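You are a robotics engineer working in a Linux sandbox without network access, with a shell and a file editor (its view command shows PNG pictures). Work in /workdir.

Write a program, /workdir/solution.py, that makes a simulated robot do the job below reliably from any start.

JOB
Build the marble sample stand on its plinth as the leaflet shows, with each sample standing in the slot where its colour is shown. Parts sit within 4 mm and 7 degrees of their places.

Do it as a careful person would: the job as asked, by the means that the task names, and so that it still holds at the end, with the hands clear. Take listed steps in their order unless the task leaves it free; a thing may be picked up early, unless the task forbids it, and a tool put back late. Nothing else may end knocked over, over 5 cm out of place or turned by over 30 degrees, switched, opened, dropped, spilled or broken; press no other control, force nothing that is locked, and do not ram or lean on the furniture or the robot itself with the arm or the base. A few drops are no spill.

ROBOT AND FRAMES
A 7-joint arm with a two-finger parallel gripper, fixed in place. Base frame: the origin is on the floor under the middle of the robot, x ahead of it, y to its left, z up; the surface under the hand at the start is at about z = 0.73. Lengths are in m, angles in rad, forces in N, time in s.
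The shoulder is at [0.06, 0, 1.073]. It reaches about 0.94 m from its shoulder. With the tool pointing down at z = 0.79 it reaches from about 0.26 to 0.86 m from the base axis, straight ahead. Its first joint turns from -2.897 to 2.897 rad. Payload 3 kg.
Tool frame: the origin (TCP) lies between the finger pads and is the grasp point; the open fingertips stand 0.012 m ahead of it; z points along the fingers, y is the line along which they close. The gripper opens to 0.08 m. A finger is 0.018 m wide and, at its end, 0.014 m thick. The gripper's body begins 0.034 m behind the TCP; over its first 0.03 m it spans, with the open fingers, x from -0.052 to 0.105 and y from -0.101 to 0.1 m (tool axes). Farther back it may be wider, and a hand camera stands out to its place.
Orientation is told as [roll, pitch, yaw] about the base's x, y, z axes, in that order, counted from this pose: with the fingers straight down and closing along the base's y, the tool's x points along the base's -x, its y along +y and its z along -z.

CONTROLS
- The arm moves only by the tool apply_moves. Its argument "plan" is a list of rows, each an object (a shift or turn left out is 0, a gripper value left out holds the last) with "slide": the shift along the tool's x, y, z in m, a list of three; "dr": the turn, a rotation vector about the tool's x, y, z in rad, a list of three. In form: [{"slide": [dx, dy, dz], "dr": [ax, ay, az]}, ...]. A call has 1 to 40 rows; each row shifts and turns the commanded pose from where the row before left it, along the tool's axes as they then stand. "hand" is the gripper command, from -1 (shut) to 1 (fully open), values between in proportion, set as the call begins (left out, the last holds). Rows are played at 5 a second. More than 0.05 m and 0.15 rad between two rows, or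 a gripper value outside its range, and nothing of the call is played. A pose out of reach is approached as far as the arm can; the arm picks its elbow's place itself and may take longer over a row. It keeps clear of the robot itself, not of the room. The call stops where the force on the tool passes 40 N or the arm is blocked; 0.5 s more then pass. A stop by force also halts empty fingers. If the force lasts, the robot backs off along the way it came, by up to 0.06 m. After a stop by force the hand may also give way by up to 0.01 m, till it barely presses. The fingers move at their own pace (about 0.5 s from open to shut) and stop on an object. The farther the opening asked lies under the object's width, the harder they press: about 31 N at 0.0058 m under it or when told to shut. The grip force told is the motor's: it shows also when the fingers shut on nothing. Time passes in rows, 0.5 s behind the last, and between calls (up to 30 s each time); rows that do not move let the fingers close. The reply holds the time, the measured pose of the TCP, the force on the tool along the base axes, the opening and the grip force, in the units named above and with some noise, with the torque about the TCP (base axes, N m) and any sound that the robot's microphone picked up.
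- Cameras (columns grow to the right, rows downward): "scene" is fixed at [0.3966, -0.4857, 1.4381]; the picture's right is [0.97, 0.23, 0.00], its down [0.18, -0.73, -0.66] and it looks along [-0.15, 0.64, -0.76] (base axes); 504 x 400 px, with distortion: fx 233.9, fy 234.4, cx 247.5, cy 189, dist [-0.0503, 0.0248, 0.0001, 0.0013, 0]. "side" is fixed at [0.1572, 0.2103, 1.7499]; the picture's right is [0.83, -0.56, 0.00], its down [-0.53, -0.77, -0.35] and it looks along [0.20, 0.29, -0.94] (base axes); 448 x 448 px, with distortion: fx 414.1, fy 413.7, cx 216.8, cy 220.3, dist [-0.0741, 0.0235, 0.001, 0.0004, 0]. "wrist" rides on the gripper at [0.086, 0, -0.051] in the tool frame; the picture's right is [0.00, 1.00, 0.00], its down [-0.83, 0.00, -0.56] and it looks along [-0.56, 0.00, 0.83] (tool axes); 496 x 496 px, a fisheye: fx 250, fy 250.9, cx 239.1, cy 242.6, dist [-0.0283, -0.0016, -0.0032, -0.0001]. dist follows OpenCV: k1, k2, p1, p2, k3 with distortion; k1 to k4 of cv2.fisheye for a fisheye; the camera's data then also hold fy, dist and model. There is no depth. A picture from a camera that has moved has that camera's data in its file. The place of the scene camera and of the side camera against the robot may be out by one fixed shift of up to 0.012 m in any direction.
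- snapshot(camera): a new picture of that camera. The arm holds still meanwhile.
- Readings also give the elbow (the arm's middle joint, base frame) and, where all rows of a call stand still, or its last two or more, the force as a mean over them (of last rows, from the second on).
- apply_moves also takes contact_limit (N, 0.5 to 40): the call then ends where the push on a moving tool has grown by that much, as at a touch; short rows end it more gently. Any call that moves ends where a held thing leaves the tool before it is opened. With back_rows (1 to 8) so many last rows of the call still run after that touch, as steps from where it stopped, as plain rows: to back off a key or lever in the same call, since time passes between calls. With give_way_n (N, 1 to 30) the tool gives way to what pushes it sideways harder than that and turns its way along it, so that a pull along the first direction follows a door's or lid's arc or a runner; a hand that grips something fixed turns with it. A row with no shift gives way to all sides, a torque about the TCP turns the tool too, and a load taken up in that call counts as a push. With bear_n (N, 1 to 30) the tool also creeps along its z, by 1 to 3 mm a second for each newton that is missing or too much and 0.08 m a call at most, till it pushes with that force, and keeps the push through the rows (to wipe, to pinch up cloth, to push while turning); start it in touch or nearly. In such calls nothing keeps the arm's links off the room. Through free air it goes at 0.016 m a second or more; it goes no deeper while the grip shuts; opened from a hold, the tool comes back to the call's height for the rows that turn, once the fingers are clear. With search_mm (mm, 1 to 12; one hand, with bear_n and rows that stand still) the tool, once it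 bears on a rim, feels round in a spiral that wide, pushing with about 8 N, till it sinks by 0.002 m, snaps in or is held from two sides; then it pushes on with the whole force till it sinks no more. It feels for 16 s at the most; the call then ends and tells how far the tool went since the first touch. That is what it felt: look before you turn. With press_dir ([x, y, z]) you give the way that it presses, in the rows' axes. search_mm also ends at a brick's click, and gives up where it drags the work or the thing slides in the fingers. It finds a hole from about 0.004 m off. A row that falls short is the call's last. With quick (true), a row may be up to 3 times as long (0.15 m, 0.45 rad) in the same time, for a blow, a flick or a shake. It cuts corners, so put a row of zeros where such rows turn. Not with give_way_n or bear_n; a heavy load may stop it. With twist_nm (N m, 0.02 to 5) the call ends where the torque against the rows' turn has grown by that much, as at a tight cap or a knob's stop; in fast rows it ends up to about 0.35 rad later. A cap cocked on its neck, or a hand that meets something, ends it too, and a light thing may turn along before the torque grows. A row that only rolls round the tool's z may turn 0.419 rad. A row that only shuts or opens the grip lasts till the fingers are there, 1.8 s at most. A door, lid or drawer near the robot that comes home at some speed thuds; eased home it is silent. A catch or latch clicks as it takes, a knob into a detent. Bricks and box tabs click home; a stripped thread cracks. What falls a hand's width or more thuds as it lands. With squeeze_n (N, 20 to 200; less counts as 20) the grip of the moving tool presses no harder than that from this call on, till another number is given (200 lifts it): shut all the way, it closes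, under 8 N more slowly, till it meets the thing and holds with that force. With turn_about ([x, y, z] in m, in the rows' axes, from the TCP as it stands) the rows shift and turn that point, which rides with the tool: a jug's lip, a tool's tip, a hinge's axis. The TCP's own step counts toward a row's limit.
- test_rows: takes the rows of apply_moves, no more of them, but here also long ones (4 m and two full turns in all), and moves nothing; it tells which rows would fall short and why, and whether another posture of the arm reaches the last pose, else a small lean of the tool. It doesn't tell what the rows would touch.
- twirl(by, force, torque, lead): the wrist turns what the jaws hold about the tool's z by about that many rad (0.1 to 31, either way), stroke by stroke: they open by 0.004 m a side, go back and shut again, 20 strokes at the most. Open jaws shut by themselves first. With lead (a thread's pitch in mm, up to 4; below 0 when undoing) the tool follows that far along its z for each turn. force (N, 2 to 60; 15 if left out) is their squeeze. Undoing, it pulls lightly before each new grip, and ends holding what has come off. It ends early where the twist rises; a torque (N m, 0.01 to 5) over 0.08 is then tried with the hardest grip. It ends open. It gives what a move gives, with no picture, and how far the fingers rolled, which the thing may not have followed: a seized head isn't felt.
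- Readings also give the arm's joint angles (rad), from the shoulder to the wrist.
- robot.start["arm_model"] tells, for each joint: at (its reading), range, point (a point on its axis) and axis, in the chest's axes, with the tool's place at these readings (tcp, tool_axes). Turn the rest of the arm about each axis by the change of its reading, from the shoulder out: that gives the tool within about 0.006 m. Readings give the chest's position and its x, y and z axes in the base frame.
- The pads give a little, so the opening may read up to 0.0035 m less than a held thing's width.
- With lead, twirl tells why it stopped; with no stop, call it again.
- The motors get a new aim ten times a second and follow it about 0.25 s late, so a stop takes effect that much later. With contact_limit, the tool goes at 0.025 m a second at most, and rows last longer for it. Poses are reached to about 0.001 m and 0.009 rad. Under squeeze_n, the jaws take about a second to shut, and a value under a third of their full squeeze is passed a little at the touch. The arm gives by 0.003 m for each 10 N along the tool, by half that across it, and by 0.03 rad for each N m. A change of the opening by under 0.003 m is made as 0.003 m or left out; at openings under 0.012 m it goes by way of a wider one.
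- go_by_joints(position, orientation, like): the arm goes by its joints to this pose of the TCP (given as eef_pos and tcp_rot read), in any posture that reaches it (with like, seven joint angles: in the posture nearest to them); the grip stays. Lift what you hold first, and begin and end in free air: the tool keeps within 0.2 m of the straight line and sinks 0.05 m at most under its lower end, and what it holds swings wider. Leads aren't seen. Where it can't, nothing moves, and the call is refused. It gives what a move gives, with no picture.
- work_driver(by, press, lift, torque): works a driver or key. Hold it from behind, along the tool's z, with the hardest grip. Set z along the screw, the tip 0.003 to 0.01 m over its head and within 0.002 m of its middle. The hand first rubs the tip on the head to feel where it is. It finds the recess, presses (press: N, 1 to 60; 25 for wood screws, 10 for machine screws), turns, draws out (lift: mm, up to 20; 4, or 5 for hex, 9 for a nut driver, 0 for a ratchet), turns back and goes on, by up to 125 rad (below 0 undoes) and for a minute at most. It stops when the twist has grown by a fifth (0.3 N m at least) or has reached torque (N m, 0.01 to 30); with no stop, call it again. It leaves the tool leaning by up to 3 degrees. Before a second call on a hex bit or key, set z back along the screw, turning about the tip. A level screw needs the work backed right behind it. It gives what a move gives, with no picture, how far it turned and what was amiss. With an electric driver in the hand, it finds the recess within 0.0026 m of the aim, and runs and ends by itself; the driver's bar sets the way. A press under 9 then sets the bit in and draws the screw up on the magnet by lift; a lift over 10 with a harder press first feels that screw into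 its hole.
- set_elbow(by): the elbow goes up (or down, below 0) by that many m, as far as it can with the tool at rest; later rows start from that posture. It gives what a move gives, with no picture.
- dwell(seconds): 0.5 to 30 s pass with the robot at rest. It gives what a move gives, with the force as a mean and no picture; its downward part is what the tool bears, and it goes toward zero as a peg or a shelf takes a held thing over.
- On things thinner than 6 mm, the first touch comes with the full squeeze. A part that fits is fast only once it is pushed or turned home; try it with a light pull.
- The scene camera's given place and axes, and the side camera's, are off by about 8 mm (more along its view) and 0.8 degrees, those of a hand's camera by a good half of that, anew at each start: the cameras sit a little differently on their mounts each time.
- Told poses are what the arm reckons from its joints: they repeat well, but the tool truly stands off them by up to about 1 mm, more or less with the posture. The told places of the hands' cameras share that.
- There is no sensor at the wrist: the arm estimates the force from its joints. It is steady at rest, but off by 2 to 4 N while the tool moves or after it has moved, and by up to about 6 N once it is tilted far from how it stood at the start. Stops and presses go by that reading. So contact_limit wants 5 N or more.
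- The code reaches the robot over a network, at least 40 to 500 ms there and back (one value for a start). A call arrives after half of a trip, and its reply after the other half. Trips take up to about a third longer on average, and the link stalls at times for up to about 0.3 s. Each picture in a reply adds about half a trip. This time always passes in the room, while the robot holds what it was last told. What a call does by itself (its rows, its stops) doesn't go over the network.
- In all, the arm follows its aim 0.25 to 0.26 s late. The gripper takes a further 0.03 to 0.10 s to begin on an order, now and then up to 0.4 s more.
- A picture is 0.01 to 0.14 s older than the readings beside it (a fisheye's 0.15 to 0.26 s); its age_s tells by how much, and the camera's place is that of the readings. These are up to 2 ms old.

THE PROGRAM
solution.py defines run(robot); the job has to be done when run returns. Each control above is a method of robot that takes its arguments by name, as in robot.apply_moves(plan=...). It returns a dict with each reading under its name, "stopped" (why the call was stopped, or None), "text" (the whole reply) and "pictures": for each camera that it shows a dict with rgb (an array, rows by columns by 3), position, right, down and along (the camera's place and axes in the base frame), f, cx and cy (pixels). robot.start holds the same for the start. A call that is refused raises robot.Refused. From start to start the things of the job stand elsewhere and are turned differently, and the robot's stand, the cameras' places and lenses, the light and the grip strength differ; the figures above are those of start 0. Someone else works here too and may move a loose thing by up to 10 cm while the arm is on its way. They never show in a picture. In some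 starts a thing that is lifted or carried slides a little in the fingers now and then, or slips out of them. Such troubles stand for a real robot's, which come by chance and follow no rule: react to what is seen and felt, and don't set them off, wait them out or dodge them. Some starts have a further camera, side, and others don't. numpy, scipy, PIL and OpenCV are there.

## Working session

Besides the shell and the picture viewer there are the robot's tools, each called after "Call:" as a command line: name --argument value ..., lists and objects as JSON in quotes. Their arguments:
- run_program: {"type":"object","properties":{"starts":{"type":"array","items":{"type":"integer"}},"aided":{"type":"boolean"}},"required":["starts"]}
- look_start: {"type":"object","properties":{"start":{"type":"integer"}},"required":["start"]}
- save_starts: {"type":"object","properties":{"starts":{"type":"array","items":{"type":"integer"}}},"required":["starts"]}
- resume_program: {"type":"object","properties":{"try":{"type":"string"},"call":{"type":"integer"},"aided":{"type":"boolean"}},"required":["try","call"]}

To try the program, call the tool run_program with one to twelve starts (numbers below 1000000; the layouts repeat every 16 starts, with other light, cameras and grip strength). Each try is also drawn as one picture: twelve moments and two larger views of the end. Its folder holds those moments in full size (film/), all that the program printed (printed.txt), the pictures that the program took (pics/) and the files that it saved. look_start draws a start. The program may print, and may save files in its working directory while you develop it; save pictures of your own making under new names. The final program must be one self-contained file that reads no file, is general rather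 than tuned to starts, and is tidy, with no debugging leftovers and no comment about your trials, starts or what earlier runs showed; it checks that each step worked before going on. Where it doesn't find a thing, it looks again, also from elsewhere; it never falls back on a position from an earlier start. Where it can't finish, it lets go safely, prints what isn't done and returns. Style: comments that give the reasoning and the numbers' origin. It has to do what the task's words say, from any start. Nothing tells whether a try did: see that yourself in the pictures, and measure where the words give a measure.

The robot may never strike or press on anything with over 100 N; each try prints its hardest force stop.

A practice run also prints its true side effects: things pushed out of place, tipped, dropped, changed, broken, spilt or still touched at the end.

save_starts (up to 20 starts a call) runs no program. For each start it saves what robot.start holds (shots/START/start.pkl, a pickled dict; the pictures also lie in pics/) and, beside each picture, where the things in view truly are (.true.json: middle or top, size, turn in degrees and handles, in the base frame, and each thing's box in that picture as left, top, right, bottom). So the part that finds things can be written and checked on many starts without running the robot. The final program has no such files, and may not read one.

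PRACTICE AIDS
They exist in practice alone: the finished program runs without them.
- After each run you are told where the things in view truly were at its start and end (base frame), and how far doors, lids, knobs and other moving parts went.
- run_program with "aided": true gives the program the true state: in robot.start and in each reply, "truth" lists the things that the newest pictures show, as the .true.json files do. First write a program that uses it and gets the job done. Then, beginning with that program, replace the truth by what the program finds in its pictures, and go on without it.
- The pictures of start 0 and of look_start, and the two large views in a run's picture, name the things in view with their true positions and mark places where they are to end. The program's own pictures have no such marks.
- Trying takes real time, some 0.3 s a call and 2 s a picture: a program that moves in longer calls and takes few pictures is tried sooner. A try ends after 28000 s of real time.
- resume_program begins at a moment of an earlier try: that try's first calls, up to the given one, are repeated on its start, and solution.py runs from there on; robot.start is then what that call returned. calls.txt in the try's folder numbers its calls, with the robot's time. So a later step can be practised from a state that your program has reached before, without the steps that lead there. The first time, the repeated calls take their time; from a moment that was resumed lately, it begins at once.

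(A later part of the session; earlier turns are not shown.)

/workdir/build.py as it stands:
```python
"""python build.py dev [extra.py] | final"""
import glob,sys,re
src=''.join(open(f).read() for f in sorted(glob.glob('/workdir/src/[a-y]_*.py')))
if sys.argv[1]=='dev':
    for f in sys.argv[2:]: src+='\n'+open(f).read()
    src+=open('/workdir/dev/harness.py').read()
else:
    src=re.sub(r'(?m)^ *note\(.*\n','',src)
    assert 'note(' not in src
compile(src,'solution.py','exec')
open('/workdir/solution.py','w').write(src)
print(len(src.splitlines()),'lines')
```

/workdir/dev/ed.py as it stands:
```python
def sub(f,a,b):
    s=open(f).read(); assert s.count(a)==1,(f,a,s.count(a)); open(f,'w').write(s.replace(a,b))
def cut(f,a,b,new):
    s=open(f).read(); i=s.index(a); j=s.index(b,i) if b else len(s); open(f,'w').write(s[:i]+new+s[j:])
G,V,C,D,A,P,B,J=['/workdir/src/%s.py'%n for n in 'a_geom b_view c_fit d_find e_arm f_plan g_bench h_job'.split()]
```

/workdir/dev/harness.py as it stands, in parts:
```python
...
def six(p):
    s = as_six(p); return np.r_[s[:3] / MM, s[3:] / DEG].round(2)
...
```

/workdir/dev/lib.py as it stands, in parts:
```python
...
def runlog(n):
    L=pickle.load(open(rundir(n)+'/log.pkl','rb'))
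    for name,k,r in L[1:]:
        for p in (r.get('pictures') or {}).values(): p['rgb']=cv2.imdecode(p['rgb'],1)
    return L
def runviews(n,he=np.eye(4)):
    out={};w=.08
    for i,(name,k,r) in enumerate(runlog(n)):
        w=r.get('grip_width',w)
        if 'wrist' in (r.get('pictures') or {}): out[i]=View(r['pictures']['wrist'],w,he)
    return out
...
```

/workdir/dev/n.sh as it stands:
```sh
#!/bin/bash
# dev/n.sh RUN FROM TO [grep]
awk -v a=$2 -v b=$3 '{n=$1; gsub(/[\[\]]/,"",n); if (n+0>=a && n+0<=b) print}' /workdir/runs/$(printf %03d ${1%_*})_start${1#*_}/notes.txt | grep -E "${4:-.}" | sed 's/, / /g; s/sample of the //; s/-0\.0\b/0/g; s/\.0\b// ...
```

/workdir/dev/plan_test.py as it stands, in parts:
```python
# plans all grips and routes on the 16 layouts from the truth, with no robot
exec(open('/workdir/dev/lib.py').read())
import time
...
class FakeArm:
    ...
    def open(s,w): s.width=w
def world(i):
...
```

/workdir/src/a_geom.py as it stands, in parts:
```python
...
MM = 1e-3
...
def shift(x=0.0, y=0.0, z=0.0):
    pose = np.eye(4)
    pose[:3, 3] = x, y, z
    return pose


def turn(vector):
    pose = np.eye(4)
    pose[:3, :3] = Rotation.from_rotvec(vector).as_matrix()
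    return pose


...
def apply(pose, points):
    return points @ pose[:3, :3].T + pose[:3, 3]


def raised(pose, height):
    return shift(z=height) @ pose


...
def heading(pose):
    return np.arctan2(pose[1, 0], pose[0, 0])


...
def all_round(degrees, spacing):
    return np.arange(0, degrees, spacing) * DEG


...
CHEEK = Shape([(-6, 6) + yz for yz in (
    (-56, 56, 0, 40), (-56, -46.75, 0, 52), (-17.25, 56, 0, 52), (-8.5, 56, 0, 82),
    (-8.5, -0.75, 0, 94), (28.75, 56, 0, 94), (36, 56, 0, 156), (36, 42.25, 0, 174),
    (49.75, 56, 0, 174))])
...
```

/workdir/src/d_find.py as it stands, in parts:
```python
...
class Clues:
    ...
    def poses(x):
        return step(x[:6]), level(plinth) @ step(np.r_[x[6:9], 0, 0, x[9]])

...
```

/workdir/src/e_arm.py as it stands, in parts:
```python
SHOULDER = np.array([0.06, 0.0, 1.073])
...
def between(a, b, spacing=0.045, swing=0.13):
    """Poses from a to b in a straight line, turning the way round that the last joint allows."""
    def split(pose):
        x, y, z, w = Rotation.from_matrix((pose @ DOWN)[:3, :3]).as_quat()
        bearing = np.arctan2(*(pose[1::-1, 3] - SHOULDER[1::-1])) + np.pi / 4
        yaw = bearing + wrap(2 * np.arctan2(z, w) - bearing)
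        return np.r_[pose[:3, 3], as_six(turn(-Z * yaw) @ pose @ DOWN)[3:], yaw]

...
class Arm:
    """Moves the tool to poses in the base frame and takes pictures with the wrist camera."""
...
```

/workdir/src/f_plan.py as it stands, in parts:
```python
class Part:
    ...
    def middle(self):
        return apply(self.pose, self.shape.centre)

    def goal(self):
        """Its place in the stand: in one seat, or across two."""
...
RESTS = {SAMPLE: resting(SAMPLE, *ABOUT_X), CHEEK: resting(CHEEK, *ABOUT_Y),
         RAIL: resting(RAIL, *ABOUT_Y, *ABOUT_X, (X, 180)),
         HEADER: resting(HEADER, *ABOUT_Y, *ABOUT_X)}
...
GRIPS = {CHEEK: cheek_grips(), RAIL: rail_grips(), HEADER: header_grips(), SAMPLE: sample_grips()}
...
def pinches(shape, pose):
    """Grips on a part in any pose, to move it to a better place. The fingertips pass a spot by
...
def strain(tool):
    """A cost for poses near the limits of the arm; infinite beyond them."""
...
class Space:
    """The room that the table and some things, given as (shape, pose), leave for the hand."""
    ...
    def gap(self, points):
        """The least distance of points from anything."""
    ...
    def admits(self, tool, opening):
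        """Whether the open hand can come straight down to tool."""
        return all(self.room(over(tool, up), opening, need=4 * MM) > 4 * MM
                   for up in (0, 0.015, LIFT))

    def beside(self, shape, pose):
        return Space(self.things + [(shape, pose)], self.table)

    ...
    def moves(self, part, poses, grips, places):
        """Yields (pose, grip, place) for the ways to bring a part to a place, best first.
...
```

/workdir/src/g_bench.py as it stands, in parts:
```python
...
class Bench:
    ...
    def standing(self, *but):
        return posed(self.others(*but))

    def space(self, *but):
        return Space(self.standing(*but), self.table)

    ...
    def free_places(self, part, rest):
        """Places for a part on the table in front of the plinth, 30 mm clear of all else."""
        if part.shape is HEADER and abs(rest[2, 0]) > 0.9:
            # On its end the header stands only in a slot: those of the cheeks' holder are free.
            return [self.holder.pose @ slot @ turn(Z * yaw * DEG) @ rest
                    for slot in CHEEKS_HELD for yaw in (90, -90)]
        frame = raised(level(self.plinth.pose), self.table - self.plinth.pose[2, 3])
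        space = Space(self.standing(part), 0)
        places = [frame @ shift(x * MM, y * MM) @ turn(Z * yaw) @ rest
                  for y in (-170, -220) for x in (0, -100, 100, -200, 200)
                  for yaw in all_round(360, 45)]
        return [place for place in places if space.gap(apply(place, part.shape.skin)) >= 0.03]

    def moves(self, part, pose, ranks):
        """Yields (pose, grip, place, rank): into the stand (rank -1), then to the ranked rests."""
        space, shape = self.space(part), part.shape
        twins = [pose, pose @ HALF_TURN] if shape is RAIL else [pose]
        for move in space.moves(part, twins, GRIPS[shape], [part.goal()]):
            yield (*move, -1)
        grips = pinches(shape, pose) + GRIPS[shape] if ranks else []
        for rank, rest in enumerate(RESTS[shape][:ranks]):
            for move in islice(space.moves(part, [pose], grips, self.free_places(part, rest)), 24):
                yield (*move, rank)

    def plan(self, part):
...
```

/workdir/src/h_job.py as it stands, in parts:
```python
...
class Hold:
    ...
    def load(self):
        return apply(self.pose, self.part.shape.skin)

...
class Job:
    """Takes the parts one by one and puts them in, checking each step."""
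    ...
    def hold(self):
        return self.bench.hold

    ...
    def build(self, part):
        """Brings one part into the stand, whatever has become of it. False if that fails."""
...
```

```bash
cd /workdir && cat > /tmp/p.py <<'E'
exec(open('dev/ed.py').read())
sub(B,'''        places = [frame @ shift(x * MM, y * MM) @ turn(Z * yaw) @ rest
                  for y in (-170, -220) for x in (0, -100, 100, -200, 200)
                  for yaw in all_round(360, 45)]
        return [place for place in places if space.gap(apply(place, part.shape.skin)) >= 0.03]
''','''        places = [shift(x * MM, y * MM) @ turn(Z * yaw) @ rest for y in (-160, -220, -280)
                  for x in (0, -100, 100, -200, 200, -300, 300) for yaw in all_round(360, 45)]
        # The table ends about 0.4 m in front of the plinth's middle.
        return [frame @ place for place in places
                if apply(place, part.shape.corners)[:, 1].min() > -0.34
                and space.gap(apply(frame @ place, part.shape.skin)) >= Space.FAR]
''')
sub(B,'''        grips = pinches(shape, pose) + GRIPS[shape] if ranks else []
        for rank, rest in enumerate(RESTS[shape][:ranks]):
            for move in islice(space.moves(part, [pose], grips, self.free_places(part, rest)), 24):
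''','''        for rank, rest in enumerate(RESTS[shape][:ranks]):
            grips = pinches(shape, pose) + pinches(shape, rest) + GRIPS[shape]
            for move in islice(space.moves(part, [pose], grips, self.free_places(part, rest)), 24):
''')
E
python /tmp/p.py && (FT=400 python dev/fall_test.py 1 24 > /tmp/f1.txt 2>&1 & FT=400 python dev/fall_test.py 2 16 '[0,1,2,3,4]' > /tmp/f2.txt 2>&1; wait; cat /tmp/f1.txt /tmp/f2.txt | grep -v sampl)
```

```text
7 header rest 4 h0.730 gap 5 0s !! there is no room to grip it
15 front rail rest 3 h0.730 gap 2 2s fron(90,5,-12 t40 r0 0.678 RELAY) fron(90,0,-7 t50 r0 0.504 RELAY) fron(0,0,-8 t0 r0 0.478)
11 front rail rest 3 h0.730 gap 30 1s fron(-90,5,-12 t40 r0 0.370 RELAY) fron(-90,0,-7 t50 r0 0.346 RELAY) fron(0,0,-8 t0 r0 0.370)
14 back rail rest 4 h0.730 gap 30 3s back(31,-2,-12 t0 r0 0.659 RELAY) back(-90,-5,-12 t40 r0 0.477 RELAY) back(-90,0,-7 t50 r0 0.609 RELAY) back(0,0,-8 t0 r0 0.424)
2 back rail rest 3 h0.730 gap 4 2s back(90,5,-12 t40 r0 0.664 RELAY) back(90,0,-7 t50 r0 0.544 RELAY) back(0,0,-8 t0 r0 0.362)
5 back rail rest 3 h0.730 gap 30 1s back(62,10,-12 t40 r0 0.470 RELAY) back(90,0,-7 t50 r0 0.542 RELAY) back(0,0,-8 t0 r0 0.360)
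0 header rest 3 h0.730 gap 0 0s !! there is no room to grip it
6 left cheek rest 1 h0.730 gap 11 0s !! there is no room to grip it
13 right cheek rest 1 h0.730 gap 9 0s !! there is no room to grip it
15 back rail rest 3 h0.730 gap 30 1s back(-90,5,-12 t40 r0 0.514 RELAY) back(-90,0,-7 t50 r0 0.408 RELAY) back(0,0,-8 t0 r0 0.443)
14 header rest 3 h0.730 gap 30 24s !! there is no room to grip it
1 right cheek rest 2 h0.730 gap 12 0s !! there is no room to grip it
13 right cheek rest 1 h0.730 gap 12 0s !! there is no room to grip it
4 left cheek rest 2 h0.730 gap 15 0s !! there is no room to grip it
13 back rail rest 5 h0.730 gap 30 1s back(-62,0,-22 t40 r0 0.679 RELAY) back(-90,0,-7 t50 r0 0.346 RELAY) back(0,0,-8 t0 r0 0.370)
2 right cheek rest 1 h0.730 gap 6 0s !! there is no room to grip it
4 back rail rest 5 h0.730 gap 30 0s back(-90,0,-17 t40 r0 0.400 RELAY) !! there is no free way for the hand
5 right cheek rest 1 h0.730 gap 27 0s !! there is no room to grip it
15 front rail rest 3 h0.730 gap 2 2s fron(90,5,-12 t40 r0 0.675 RELAY) fron(90,0,-7 t50 r0 0.504 RELAY) fron(0,0,-8 t0 r0 0.478)
6 header rest 3 h0.730 gap 2 0s !! there is no room to grip it
4 back rail rest 5 h0.730 gap 30 1s back(90,0,-17 t40 r0 0.682 RELAY) back(90,0,-7 t50 r0 0.375 RELAY) back(0,0,-8 t0 r0 0.360)
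8 left cheek rest 2 h0.730 gap 6 0s !! there is no room to grip it
2 right cheek rest 1 h0.730 gap 11 0s !! there is no room to grip it
1 right cheek rest 2 h0.730 gap 20 0s !! there is no room to grip it
8 back rail rest 3 h0.730 gap 30 1s back(-62,10,-12 t40 r0 0.627 RELAY) back(-90,0,-7 t40 r0 0.344 RELAY) back(0,0,-8 t0 r0 0.475)
0 right cheek rest 1 h0.730 gap 6 0s !! there is no room to grip it
8 front rail rest 5 h0.730 gap 30 1s fron(-90,0,-17 t40 r0 0.631 RELAY) fron(-90,0,-7 t50 r0 0.469 RELAY) fron(0,0,-8 t0 r0 0.475)
14 right cheek rest 1 h0.730 gap 1 0s !! there is no room to grip it
```

```bash
cd /workdir && cat > /tmp/t.py <<'E'
import sys;sys.argv=['x']
exec(open('/workdir/dev/plan_test.py').read().split("if __name__")[0])
note=lambda *a:None
rng=np.random.default_rng(0)
for i in (5,1,4,8,11,3):
  j=world(i);b=j.bench;b.parts[0].pose=b.parts[0].goal();p=b.parts[1];m=p.middle()
  print(i,'holder',m.round(2),np.linalg.norm(m[:2]-SHOULDER[:2]).round(2),[len(b.free_places(p,r)) for r in RESTS[CHEEK]])
  for n in range(3):
    for t in range(3000):
        pose=shift(*(m[:2]+rng.normal(0,.03+t*3e-5,2)),.73)@turn(Z*(heading(p.pose)+rng.normal(0,.4)))@RESTS[CHEEK][1]
        if Space(b.standing(p),0).gap(apply(pose,p.shape.core))>1.5*MM: break
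    gs=pinches(CHEEK,pose);sp=b.space(p).beside(CHEEK,pose)
    ok=[g for g in gs if strain(pose@g.tool)<np.inf]
    print('  ',np.linalg.norm(apply(pose,CHEEK.centre)[:2]-SHOULDER[:2]).round(2),len(gs),len(ok),sum(sp.admits(pose@g.tool,g.opening) for g in ok))
E
time python /tmp/t.py | sed 's/np.float64//g'
```

```text
5 holder [ 0.76 -0.29  0.82] 0.76 [48, 4, 5]
   0.85 324 0 0
   0.86 324 0 0
   0.85 324 0 0
1 holder [ 0.71 -0.4   0.82] 0.77 [68, 16, 15]
   0.92 324 0 0
   0.89 324 0 0
   0.86 324 0 0
4 holder [ 0.76 -0.26  0.82] 0.74 [88, 33, 37]
   0.79 324 126 36
   0.84 324 0 0
   0.85 324 0 0
8 holder [0.86 0.33 0.82] 0.86 [66, 12, 15]
   0.98 324 0 0
   0.89 324 0 0
   0.93 324 0 0
11 holder [ 0.73 -0.16  0.82] 0.69 [56, 6, 8]
   0.79 324 48 12
   0.82 324 0 0
   0.8 324 0 0
3 holder [0.8  0.37 0.82] 0.83 [92, 35, 36]
   0.85 324 0 0
   0.93 324 0 0
   0.85 324 0 0
real	0m5.261s
user	0m5.267s
sys	0m0.068s
```

```bash
cd /workdir && python dev/plan_test.py 3 15 8 && python build.py dev
```

```text
3 4 left(0,2,70 t30 r0 0.652) righ(0,2,70 t30 r0 0.663) fron(0,0,-8 t0 r0 0.411) back(0,0,-8 t0 r0 0.609) head(45,0,36 t12 r6 0.690) s(0,0,43 t10 r0 0.605) s(0,0,44 t20 r0 0.669) s(0,0,39 t0 r0 0.653 RELAY) s(0,0,55 t0 r0 0.415) s(0,0,43 t10 r0 0.654) s(0,0,43 t10 r0 0.558) s(0,0,55 t0 r0 0.549) s(0,0,45 t25 r0 0.537) s(0,0,45 t25 r0 0.615) s(0,0,55 t0 r0 0.627)
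15 4 left(0,2,70 t30 r0 0.545) righ(0,2,70 t25 r0 0.554) fron(0,0,-8 t0 r0 0.535) back(0,0,-8 t0 r0 0.420) head(80,0,42 t16 r6 0.712) s(0,0,43 t10 r0 0.641) s(0,0,44 t20 r0 0.704) s(0,0,39 t0 r0 0.689 RELAY) s(0,0,55 t0 r0 0.435) s(0,0,44 t20 r0 0.665) s(0,0,43 t10 r0 0.593) s(0,0,55 t0 r0 0.585) s(0,0,45 t25 r0 0.573) s(0,0,45 t25 r0 0.649) s(0,0,55 t0 r0 0.662)
8 2 left(0,2,70 t30 r0 0.678) righ(0,-4,70 t35 r0 0.686) fron(0,0,-8 t0 r0 0.511) back(0,0,-8 t0 r0 0.645) head(25,0,36 t0 r0 0.666) s(0,0,43 t10 r0 0.539) s(0,0,43 t10 r0 0.624) s(0,0,55 t0 r0 0.590) s(0,0,43 t10 r0 0.588) s(0,0,43 t10 r0 0.490) s(0,0,55 t0 r0 0.486) s(0,0,45 t25 r0 0.476) s(0,0,45 t25 r0 0.545) s(0,0,55 t0 r0 0.556)
1866 lines
```

Call:
run_program --starts '[35,57,60,61]' --aided true

```text
start 35: the program ran to its end; ended at 718 s after 401 calls; force stops 0; side effects: none; picture: runs/017_start35/film.png
truly, at the start (base frame, m): stepped cheek middle [0.762, 0.419, 0.823], turned -52.0 degrees; stepped cheek middle [0.803, 0.368, 0.823], turned -52.0 degrees; slotted rail middle [0.513, 0.164, 0.742], turned 134.0 degrees; slotted rail middle [0.709, 0.221, 0.742], turned -59.0 degrees; header sign middle [0.404, 0.745, 0.759], turned -48.0 degrees; black marble sample middle [0.319, 0.667, 0.761], turned -48.0 degrees; yellow marble sample middle [0.415, 0.644, 0.761], turned -48.0 degrees; green marble sample middle [0.305, 0.765, 0.761], turned -48.0 degrees; red marble sample middle [0.36, 0.704, 0.761], turned -48.0 degrees; white marble sample middle [0.334, 0.57, 0.761], turned -48.0 degrees; blue marble sample middle [0.279, 0.63, 0.761], turned -48.0 degrees; brown marble sample middle [0.375, 0.607, 0.761], turned -48.0 degrees; pink marble sample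 middle [0.224, 0.691, 0.761], turned -48.0 degrees; grey marble sample middle [0.264, 0.728, 0.761], turned -48.0 degrees
truly, at the end (base frame, m): stepped cheek middle [0.47, 0.546, 0.823], turned -45.0 degrees; stepped cheek middle [0.617, 0.399, 0.823], turned -45.0 degrees; slotted rail middle [0.521, 0.449, 0.782], turned 135.0 degrees; slotted rail middle [0.553, 0.483, 0.824], turned 135.0 degrees; header sign middle [0.577, 0.505, 0.903], turned -45.0 degrees; black marble sample middle [0.444, 0.461, 0.765], turned -45.0 degrees; yellow marble sample middle [0.488, 0.417, 0.765], turned -45.0 degrees; green marble sample middle [0.532, 0.373, 0.765], turned -45.0 degrees; red marble sample middle [0.477, 0.492, 0.807], turned -45.0 degrees; white marble sample middle [0.521, 0.45, 0.807], turned -45.0 degrees; blue marble sample middle [0.565, 0.406, 0.807], turned -45.0 degrees; brown marble sample middle [0.508, 0.527, 0.849], turned -45.0 degrees; pink marble sample middle [0.553, 0.482, 0.849], turned -45.0 degrees; grey marble sample middle [0.597, 0.439, 0.849], turned -45.0 degrees; stand plinth middle [0.529, 0.458, 0.741], turned -45.0 degrees; sample holder middle [0.341, 0.688, 0.739], turned -48.0 degrees
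The left sample of the front row: it does not come up.
The centre sample of the front row: the arm was stopped on its way (stopped in row 2: the held thing left the tool; the commanded pose is now the measured one).
The centre sample of the back row: the arm was stopped on its way (stopped in row 2: the held thing left the tool; the commanded pose is now the measured one).
The stand is built, and every part was seen in its place.

start 57: the program ran to its end; ended at 916 s after 483 calls; force stops 0; side effects: none; picture: runs/017_start57/film.png
truly, at the start (base frame, m): stepped cheek middle [0.809, -0.176, 0.823], turned -91.0 degrees; stepped cheek middle [0.808, -0.242, 0.823], turned -91.0 degrees; slotted rail middle [0.386, -0.285, 0.742], turned -44.0 degrees; slotted rail middle [0.625, -0.274, 0.742], turned -98.0 degrees; header sign middle [0.704, 0.331, 0.759], turned -85.0 degrees; black marble sample middle [0.59, 0.321, 0.761], turned -85.0 degrees; yellow marble sample middle [0.652, 0.244, 0.761], turned -85.0 degrees; green marble sample middle [0.637, 0.407, 0.761], turned -85.0 degrees; red marble sample middle [0.645, 0.326, 0.761], turned -85.0 degrees; white marble sample middle [0.543, 0.234, 0.761], turned -85.0 degrees; blue marble sample middle [0.535, 0.316, 0.761], turned -85.0 degrees; brown marble sample middle [0.597, 0.239, 0.761], turned -85.0 degrees; pink marble sample middle [0.528, 0.397, 0.761], turned -85.0 degrees; grey marble sample middle [0.582, 0.402, 0.761], turned -85.0 degrees; stand plinth middle [0.648, 0.0, 0.741], turned -90.0 degrees
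truly, at the end (base frame, m): stepped cheek middle [0.668, 0.104, 0.823], turned -90.0 degrees; stepped cheek middle [0.668, -0.104, 0.823], turned -90.0 degrees; slotted rail middle [0.682, 0.0, 0.824], turned -90.0 degrees; slotted rail middle [0.636, -0.001, 0.782], turned 90.0 degrees; header sign middle [0.714, 0.0, 0.903], turned -90.0 degrees; black marble sample middle [0.59, 0.062, 0.765], turned -90.0 degrees; yellow marble sample middle [0.59, 0.0, 0.765], turned -90.0 degrees; green marble sample middle [0.59, -0.062, 0.765], turned -90.0 degrees; red marble sample middle [0.637, 0.061, 0.807], turned -90.0 degrees; white marble sample middle [0.636, -0.001, 0.807], turned -91.0 degrees; blue marble sample middle [0.637, -0.062, 0.807], turned -90.0 degrees; brown marble sample middle [0.681, 0.062, 0.849], turned -91.0 degrees; pink marble sample middle [0.681, 0.0, 0.849], turned -90.0 degrees; grey marble sample middle [0.682, -0.062, 0.849], turned -90.0 degrees; stand plinth middle [0.648, 0.0, 0.741], turned -90.0 degrees; cheek holder middle [0.808, -0.209, 0.742], turned -91.0 degrees
The front rail: it is not where it was.
The front rail: the arm was stopped on its way (stopped in row 8: the held thing left the tool; the commanded pose is now the measured one).
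The front rail: the arm was stopped on its way (stopped in row 4: the held thing left the tool; the commanded pose is now the measured one).
The back rail: the arm was stopped on its way (stopped in row 5: the held thing left the tool; the commanded pose is now the measured one).
The stand is built, and every part was seen in its place.

start 60: the program ran to its end; ended at 657 s after 347 calls; force stops 0; side effects: none; picture: runs/017_start60/film.png
truly, at the start (base frame, m): stepped cheek middle [0.642, 0.513, 0.823], turned -63.0 degrees; stepped cheek middle [0.672, 0.455, 0.823], turned -63.0 degrees; slotted rail middle [0.29, 0.353, 0.742], turned -105.0 degrees; slotted rail middle [0.581, 0.317, 0.742], turned -60.0 degrees; header sign middle [0.241, 0.792, 0.759], turned -39.0 degrees; black marble sample middle [0.169, 0.703, 0.761], turned -39.0 degrees; yellow marble sample middle [0.267, 0.694, 0.761], turned -39.0 degrees; green marble sample middle [0.14, 0.797, 0.761], turned -39.0 degrees; red marble sample middle [0.203, 0.745, 0.761], turned -39.0 degrees; white marble sample middle [0.198, 0.608, 0.761], turned -39.0 degrees; blue marble sample middle [0.134, 0.66, 0.761], turned -39.0 degrees; brown marble sample middle [0.232, 0.651, 0.761], turned -39.0 degrees; pink marble sample middle [0.07, 0.712, 0.761], turned -39.0 degrees; grey marble sample middle [0.105, 0.754, 0.761], turned -39.0 degrees; cheek holder middle [0.657, 0.484, 0.742], turned -63.0 degrees; stand plinth middle [0.423, 0.564, 0.741], turned -45.0 degrees
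truly, at the end (base frame, m): stepped cheek middle [0.363, 0.652, 0.823], turned -45.0 degrees; stepped cheek middle [0.511, 0.505, 0.823], turned -45.0 degrees; slotted rail middle [0.414, 0.556, 0.782], turned -45.0 degrees; slotted rail middle [0.447, 0.588, 0.824], turned -45.0 degrees; header sign middle [0.471, 0.612, 0.903], turned -45.0 degrees; black marble sample middle [0.338, 0.567, 0.765], turned -45.0 degrees; yellow marble sample middle [0.382, 0.523, 0.765], turned -45.0 degrees; green marble sample middle [0.426, 0.48, 0.765], turned -45.0 degrees; red marble sample middle [0.37, 0.6, 0.807], turned -45.0 degrees; white marble sample middle [0.414, 0.556, 0.807], turned -46.0 degrees; blue marble sample middle [0.458, 0.513, 0.807], turned -45.0 degrees; brown marble sample middle [0.403, 0.632, 0.849], turned -45.0 degrees; pink marble sample middle [0.447, 0.588, 0.849], turned -45.0 degrees; grey marble sample middle [0.491, 0.544, 0.849], turned -45.0 degrees; stand plinth middle [0.423, 0.564, 0.741], turned -45.0 degrees; sample holder middle [0.188, 0.726, 0.739], turned -39.0 degrees
The centre sample of the front row: the arm was stopped on its way (stopped in row 12: the held thing left the tool; the commanded pose is now the measured one).
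The centre sample of the middle row: the arm was stopped on its way (stopped in row 2: the held thing left the tool; the commanded pose is now the measured one).
The stand is built, and every part was seen in its place.

start 61: the program ran to its end; ended at 551 s after 361 calls; force stops 0; side effects: none; picture: runs/017_start61/film.png
truly, at the start (base frame, m): stepped cheek middle [0.717, -0.321, 0.823], turned -92.0 degrees; stepped cheek middle [0.714, -0.386, 0.823], turned -92.0 degrees; slotted rail middle [0.486, -0.117, 0.742], turned 96.0 degrees; slotted rail middle [0.503, -0.38, 0.742], turned 104.0 degrees; header sign middle [0.717, 0.168, 0.759], turned -114.0 degrees; black marble sample middle [0.611, 0.214, 0.761], turned -114.0 degrees; yellow marble sample middle [0.629, 0.117, 0.761], turned -114.0 degrees; green marble sample middle [0.695, 0.267, 0.761], turned -114.0 degrees; red marble sample middle [0.662, 0.192, 0.761], turned -114.0 degrees; white marble sample middle [0.528, 0.161, 0.761], turned -114.0 degrees; blue marble sample middle [0.561, 0.236, 0.761], turned -114.0 degrees; brown marble sample middle [0.578, 0.139, 0.761], turned -114.0 degrees; pink marble sample middle [0.594, 0.311, 0.761], turned -114.0 degrees; grey marble sample middle [0.644, 0.289, 0.761], turned -114.0 degrees; sample holder middle [0.639, 0.202, 0.739], turned -114.0 degrees; stand plinth middle [0.648, -0.1, 0.741], turned -90.0 degrees
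truly, at the end (base frame, m): stepped cheek middle [0.668, 0.004, 0.823], turned -90.0 degrees; stepped cheek middle [0.668, -0.204, 0.823], turned -90.0 degrees; slotted rail middle [0.636, -0.1, 0.782], turned 90.0 degrees; slotted rail middle [0.682, -0.1, 0.824], turned 90.0 degrees; header sign middle [0.715, -0.101, 0.903], turned -90.0 degrees; black marble sample middle [0.59, -0.038, 0.765], turned -90.0 degrees; yellow marble sample middle [0.59, -0.1, 0.765], turned -90.0 degrees; green marble sample middle [0.59, -0.162, 0.765], turned -90.0 degrees; red marble sample middle [0.635, -0.039, 0.807], turned -90.0 degrees; white marble sample middle [0.636, -0.1, 0.807], turned -90.0 degrees; blue marble sample middle [0.636, -0.162, 0.807], turned -90.0 degrees; brown marble sample middle [0.683, -0.039, 0.849], turned -90.0 degrees; pink marble sample middle [0.682, -0.1, 0.849], turned -90.0 degrees; grey marble sample middle [0.682, -0.163, 0.849], turned -89.0 degrees; stand plinth middle [0.648, -0.1, 0.741], turned -90.0 degrees; sample holder middle [0.639, 0.202, 0.739], turned -114.0 degrees
The left sample of the middle row: the arm was stopped on its way (stopped in row 2: the held thing left the tool; the commanded pose is now the measured one).
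The stand is built, and every part was seen in its place.
```

```bash
cd /workdir; cp -r src old/src_v5; python dev/check.py 17; for s in 35 57 60 61; do echo == $s; dev/n.sh 17_$s 0 999 'TROUBLE|found|cpu|relocate|search|set down|Trace'; done
```

```text
017_start35 calls 402 worst 1.6 ok  downs 14 troubles 3
     [151] SLIP black (+1 calls, up 22) -> [0.319, 0.666, 0.761] tilt 0
     [187] slide green (+4) [ 1.9 -1.   4.7] tilt 0>0
     [225] SLIP yellow (+2 calls, up 50) -> [0.416, 0.346, 0.755] tilt 0
     [269] slide red (+12) [ 0.5 -0.5  5.1] tilt 2>2
     [365] SLIP pink (+2 calls, up 50) -> [0.217, 0.696, 0.768] tilt 21
017_start57 calls 484 worst 1.4 ok  downs 17 troubles 4
     [87] SLIP slotted (+4 calls, up 139) -> [0.567, -0.245, 0.742] tilt 0
     [104] SLIP slotted (+4 calls, up 78) -> [0.551, -0.247, 0.742] tilt 1
     [151] SLIP slotted (+4 calls, up 120) -> [0.401, -0.204, 0.744] tilt 90
     [266] slide black (+4) [ 1.2 -0.6  4.3] tilt 0>0
     [284] slide green (+4) [0.6 0.2 4.2] tilt 0>0
017_start60 calls 348 worst 1.9 ok  downs 13 troubles 2
     [89] slide slotted (+10 feel) [-1.9 -0.5  0.2] tilt 0>0
     [204] SLIP yellow (+4 calls, up 37) -> [0.381, 0.523, 0.765] tilt 1
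     [257] SLIP white (+2 calls, up 49) -> [0.198, 0.608, 0.761] tilt 0
017_start61 calls 362 worst 1.4 ok  downs 14 troubles 1
     [212] SLIP red (+2 calls, up 50) -> [0.661, 0.191, 0.761] tilt 0
     [269] slide white (+4) [-0.4  0.2  2.2] tilt 0>1
     [295] slide brown (+10) [ 2.3 -0.2  3.3] tilt 0>0
== 35
[151] TROUBLE left front row it does not come up stopped in row 8: the held thing left the tool; the commande 4
[159] found left front row 0.34 rack [319.16 668.06 737.31 0.17 0.08 -47.6] [319.16 667.98 762.31]
[208] set down 0.76 True
[217] found centre front row 0.51 None [415.98 345.42 730.68 0.69 0.24 -0.17] [416.08 345.12 755.68]
[225] TROUBLE centre front row the arm was stopped on its way (stopped in row 2: the held thing left the tool; the commanded pose is now the measured one) stopped in row 
[232] found centre front row 0.53 None [415.44 347.07 730.32 0.68 0.04 -1.46] [415.46 346.77 755.31]
[273] search
[332] search
[365] TROUBLE centre back row the arm was stopped on its way (stopped in row 2: the held thing left the tool; the commanded pose is now the measured one) stopped in row 2
[372] found centre back row 0.51 None [211.07 703.13 744.88 9.03 19.26 -46.37] [216.91 696.51 768.27]
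[401] cpu 70.91
== 57
[70] TROUBLE front rail it is not where it was  39.8
[77] found front rail 0.47 None [550.38 -278.29 755.25 -0.37 -0.29 80.17] [550.47 -278.31 743.25]
[87] TROUBLE front rail the arm was stopped on its way (stopped in row 8: the held thing left the tool; the commanded pose is now the measured one) stopped in row 8: the 
[94] found front rail 0.42 None [567.27 -244.46 754.01 0.49 0.29 54.6] [567.18 -244.4 742.01]
[104] TROUBLE front rail the arm was stopped on its way (stopped in row 4: the held thing left the tool; the commanded pose is now the measured one) stopped in row 4: the
[111] found front rail 0.41 None [551.98 -247.54 753.66 -0.21 0.42 -127.79] [551.91 -247.49 741.66]
[151] TROUBLE back rail the arm was stopped on its way (stopped in row 5: the held thing left the tool; the commanded pose is now the measured one) stopped in row 5: the 
[158] found back rail 0.48 None [392.61 -211.92 744.33 -41.27 -101.41 101.12] [401 -203.34 744.36]
[169] set down 0.31 True
[179] found back rail 0.4 None [500.59 0.75 851.65 0.2 89.95 -0.33] [488.59 0.82 851.64]
[191] set down -0.57 True
[200] found back rail 0.53 None [488.34 -1.71 754.06 2.15 -2.25 -89.85] [488.93 -1.72 742.07]
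[292] search
[300] search
[310] search
[320] search
[359] search
[483] cpu 95.27
== 60
[204] TROUBLE centre front row the arm was stopped on its way (stopped in row 12: the held thing left the tool; the commanded pose is now the measured one) stopped in row
[211] found centre front row 0.42 plinth [382.01 523.13 741.32 0.17 -0.01 -45.12] [381.98 523.06 766.32]
[257] TROUBLE centre middle row the arm was stopped on its way (stopped in row 2: the held thing left the tool; the commanded pose is now the measured one) stopped in row
[264] found centre middle row 0.52 rack [196.9 608.71 737.05 0.17 -0.09 -39.2] [196.84 608.65 762.05]
[347] cpu 52.7
== 61
[212] TROUBLE left middle row the arm was stopped on its way (stopped in row 2: the held thing left the tool; the commanded pose is now the measured one) stopped in row 2
[219] found left middle row 0.35 rack [661.76 191.07 737.65 -0.02 0.11 -113.85] [661.79 191.04 762.65]
[361] cpu 48.36
```

View /workdir/runs/017_start57/film.png

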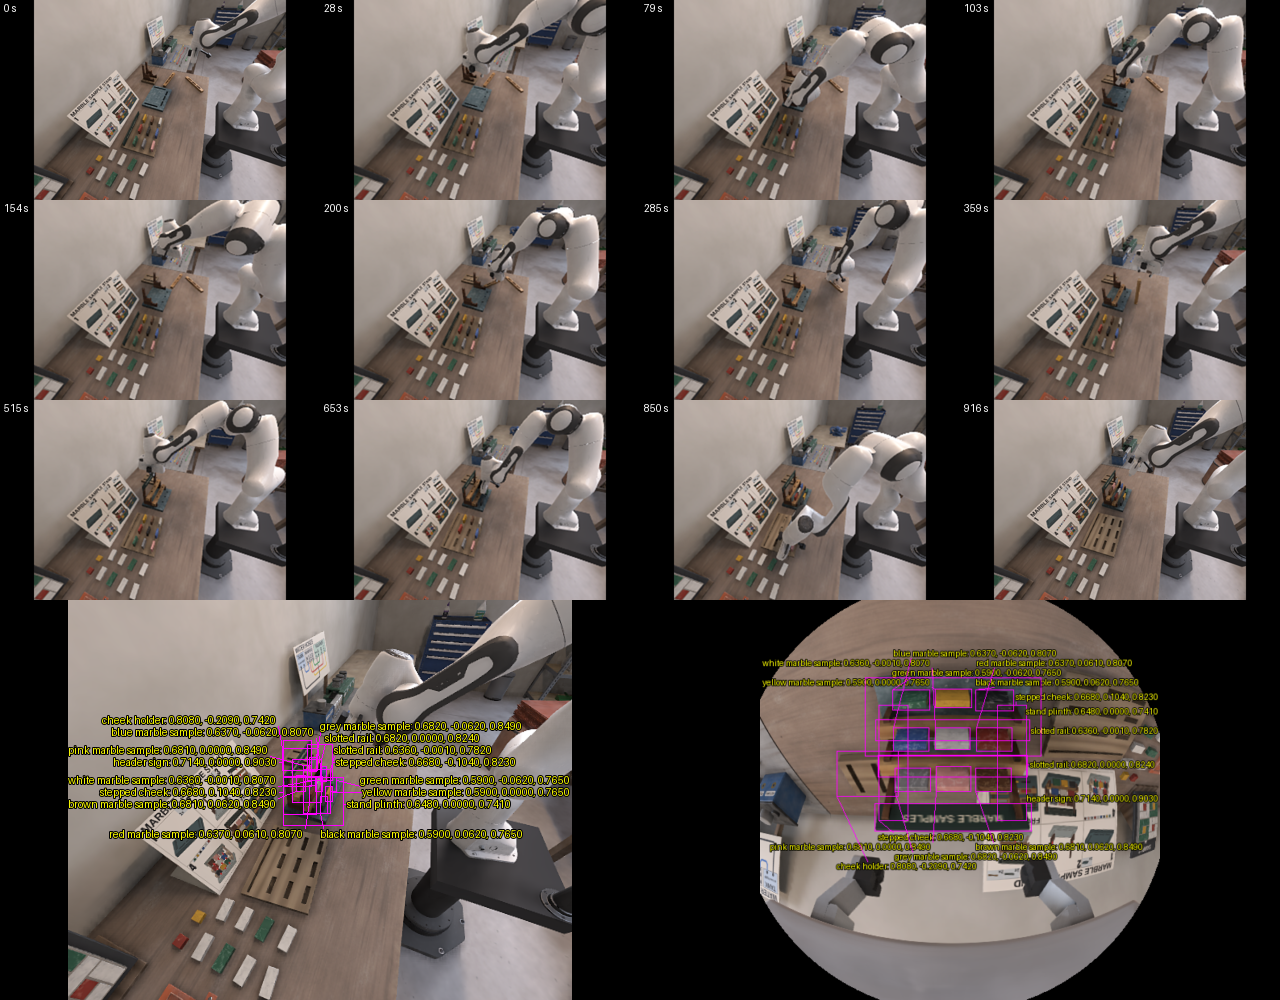

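```bash
cd /workdir && cat > dev/slips.py <<'E'
exec(open('/workdir/dev/lib.py').read())
for d in sorted(glob.glob('/workdir/runs/0*')):
    if not os.path.exists(d+'/log.pkl') or int(d.split('/')[-1][:3])<int(sys.argv[1]): continue
    L=pickle.load(open(d+'/log.pkl','rb'));c=None;n=0
    for i,(nm,k,r) in enumerate(L):
        if k.get('hand')==-1: c=r;ci=i;n+=1
        if 'left the tool' in (r.get('stopped') or ''):
            print(d.split('/')[-1],i,'grip',n,'w%.0f'%(c['grip_width']*1000),'dt %.1f'%(r['time']-c['time']),'d',((np.array(r['eef_pos'])-c['eef_pos'])*1000).round(),'rows',len(k['plan']),r['stopped'][:18],'|',r['text'][-90:].replace('\n',' ') if 'thud' in r['text'] else '')
E
python dev/slips.py 13
```

```text
013_start35 27 grip 1 w12 dt 3.6 d [-0.  0. 50.] rows 2 stopped in row 2:  | 
014_start57 199 grip 8 w49 dt 1.4 d [-0.  1. 13.] rows 8 stopped in row 5:  | 
014_start60 79 grip 3 w28 dt 3.8 d [ 0. -0. 50.] rows 2 stopped in row 2:  | 
014_start61 91 grip 4 w28 dt 2.4 d [ 0. -1. 22.] rows 8 stopped in row 8:  | 
014_start61 102 grip 5 w28 dt 3.1 d [ 0. -0. 49.] rows 2 stopped in row 2:  | 
017_start35 151 grip 6 w50 dt 2.6 d [-0.  0. 22.] rows 8 stopped in row 8:  | 
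017_start35 225 grip 10 w49 dt 3.6 d [-0.  1. 50.] rows 2 stopped in row 2:  | 
017_start35 365 grip 17 w49 dt 3.4 d [ 1. -0. 50.] rows 2 stopped in row 2:  | 
017_start57 87 grip 3 w28 dt 5.9 d [ 15.  53. 139.] rows 32 stopped in row 8:  | stopped in row 8: the held thing left the tool; the commanded pose is now the measured one
017_start57 104 grip 4 w28 dt 5.0 d [-28.  40.  78.] rows 14 stopped in row 4:  | 
017_start57 151 grip 6 w28 dt 5.2 d [-13.  40. 120.] rows 27 stopped in row 5:  | stopped in row 5: the held thing left the tool; the commanded pose is now the measured one
017_start60 204 grip 8 w49 dt 7.5 d [ 116. -171.   37.] rows 12 stopped in row 12: | 
017_start60 257 grip 11 w49 dt 4.1 d [-1.  1. 49.] rows 2 stopped in row 2:  | 
017_start61 212 grip 9 w50 dt 3.3 d [ 1.  0. 50.] rows 2 stopped in row 2:  | 
```

```bash
cd /workdir && cat > dev/x_drop.py <<'E'

# ---- dev: lets parts fall on purpose, to practise the recovery
import os as _os
DROP = %s      # part indices to drop, index after which to stop, share of drops in carry
_rng = np.random.default_rng(int.from_bytes(_os.urandom(4), 'little'))
_st = {'job': None, 'todo': {}, 'armed': None}
_play, _take, _build = Arm.play, Job.take, Job.build
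class _Done(BaseException): pass
def _newtake(self, part, grip):
    k = self.bench.parts.index(part)
    _st['job'] = self; _st['armed'] = None
    if k in DROP[0] and k not in _st['todo'] and _rng.random() < DROP[3]:
        _st['todo'][k] = 1
        _st['armed'] = dict(kind='carry' if _rng.random() < DROP[2] else 'lift', h=_rng.uniform(.022, .05), rows=int(_rng.integers(2, 11)), z0=None)
    elif k in DROP[0]: _st['todo'][k] = 1
    return _take(self, part, grip)
def _newplay(self, poses, rest=0, **o):
    a = _st['armed']; job = _st['job']
    if a and job.hold and len(poses) and 'contact_limit' not in o:
        if a['kind'] == 'lift':
            _play(self, between(self.target, raised(self.target, a['h'] - .022)))
        elif a['z0'] is None:
            a['z0'] = 1
            return _play(self, poses, rest, **o)
        else:
            n = min(a['rows'], len(poses) - 1)
            _play(self, poses[:n])
        _st['armed'] = None
        note('DROP', job.hold.part.name, a['kind'], a['h'] * 1000, a['rows'], six(self.pose @ job.hold.pose))
        _play(self, [], 3, hand=float(np.clip((self.width + .008) / .04 - 1, -1, 1)))
        _play(self, [], 2, hand=-1)
        self.stopped = 'dev drop: the held thing left the tool'
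        return False
    return _play(self, poses, rest, **o)
def _newbuild(self, part):
    if self.bench.parts.index(part) > DROP[1]: raise _Done()
    return _build(self, part)
Arm.play, Job.take, Job.build = _newplay, _newtake, _newbuild
_run0 = run
def run(robot):
    _st.update(job=None, todo={}, armed=None)
    try: _run0(robot)
    except _Done: print('dev: done')
E
cat > dev/drop.sh <<'E'
#!/bin/bash
# dev/drop.sh '([0,1],1,.3,1)'
cd /workdir; python - "$1" <<'P'
import sys
open('/tmp/x_drop.py','w').write(open('dev/x_drop.py').read().replace('%s',sys.argv[1],1))
P
python build.py dev /tmp/x_drop.py
E
chmod +x dev/drop.sh; dev/drop.sh '([0,1],1,.3,1)'
```

```text
1910 lines
```

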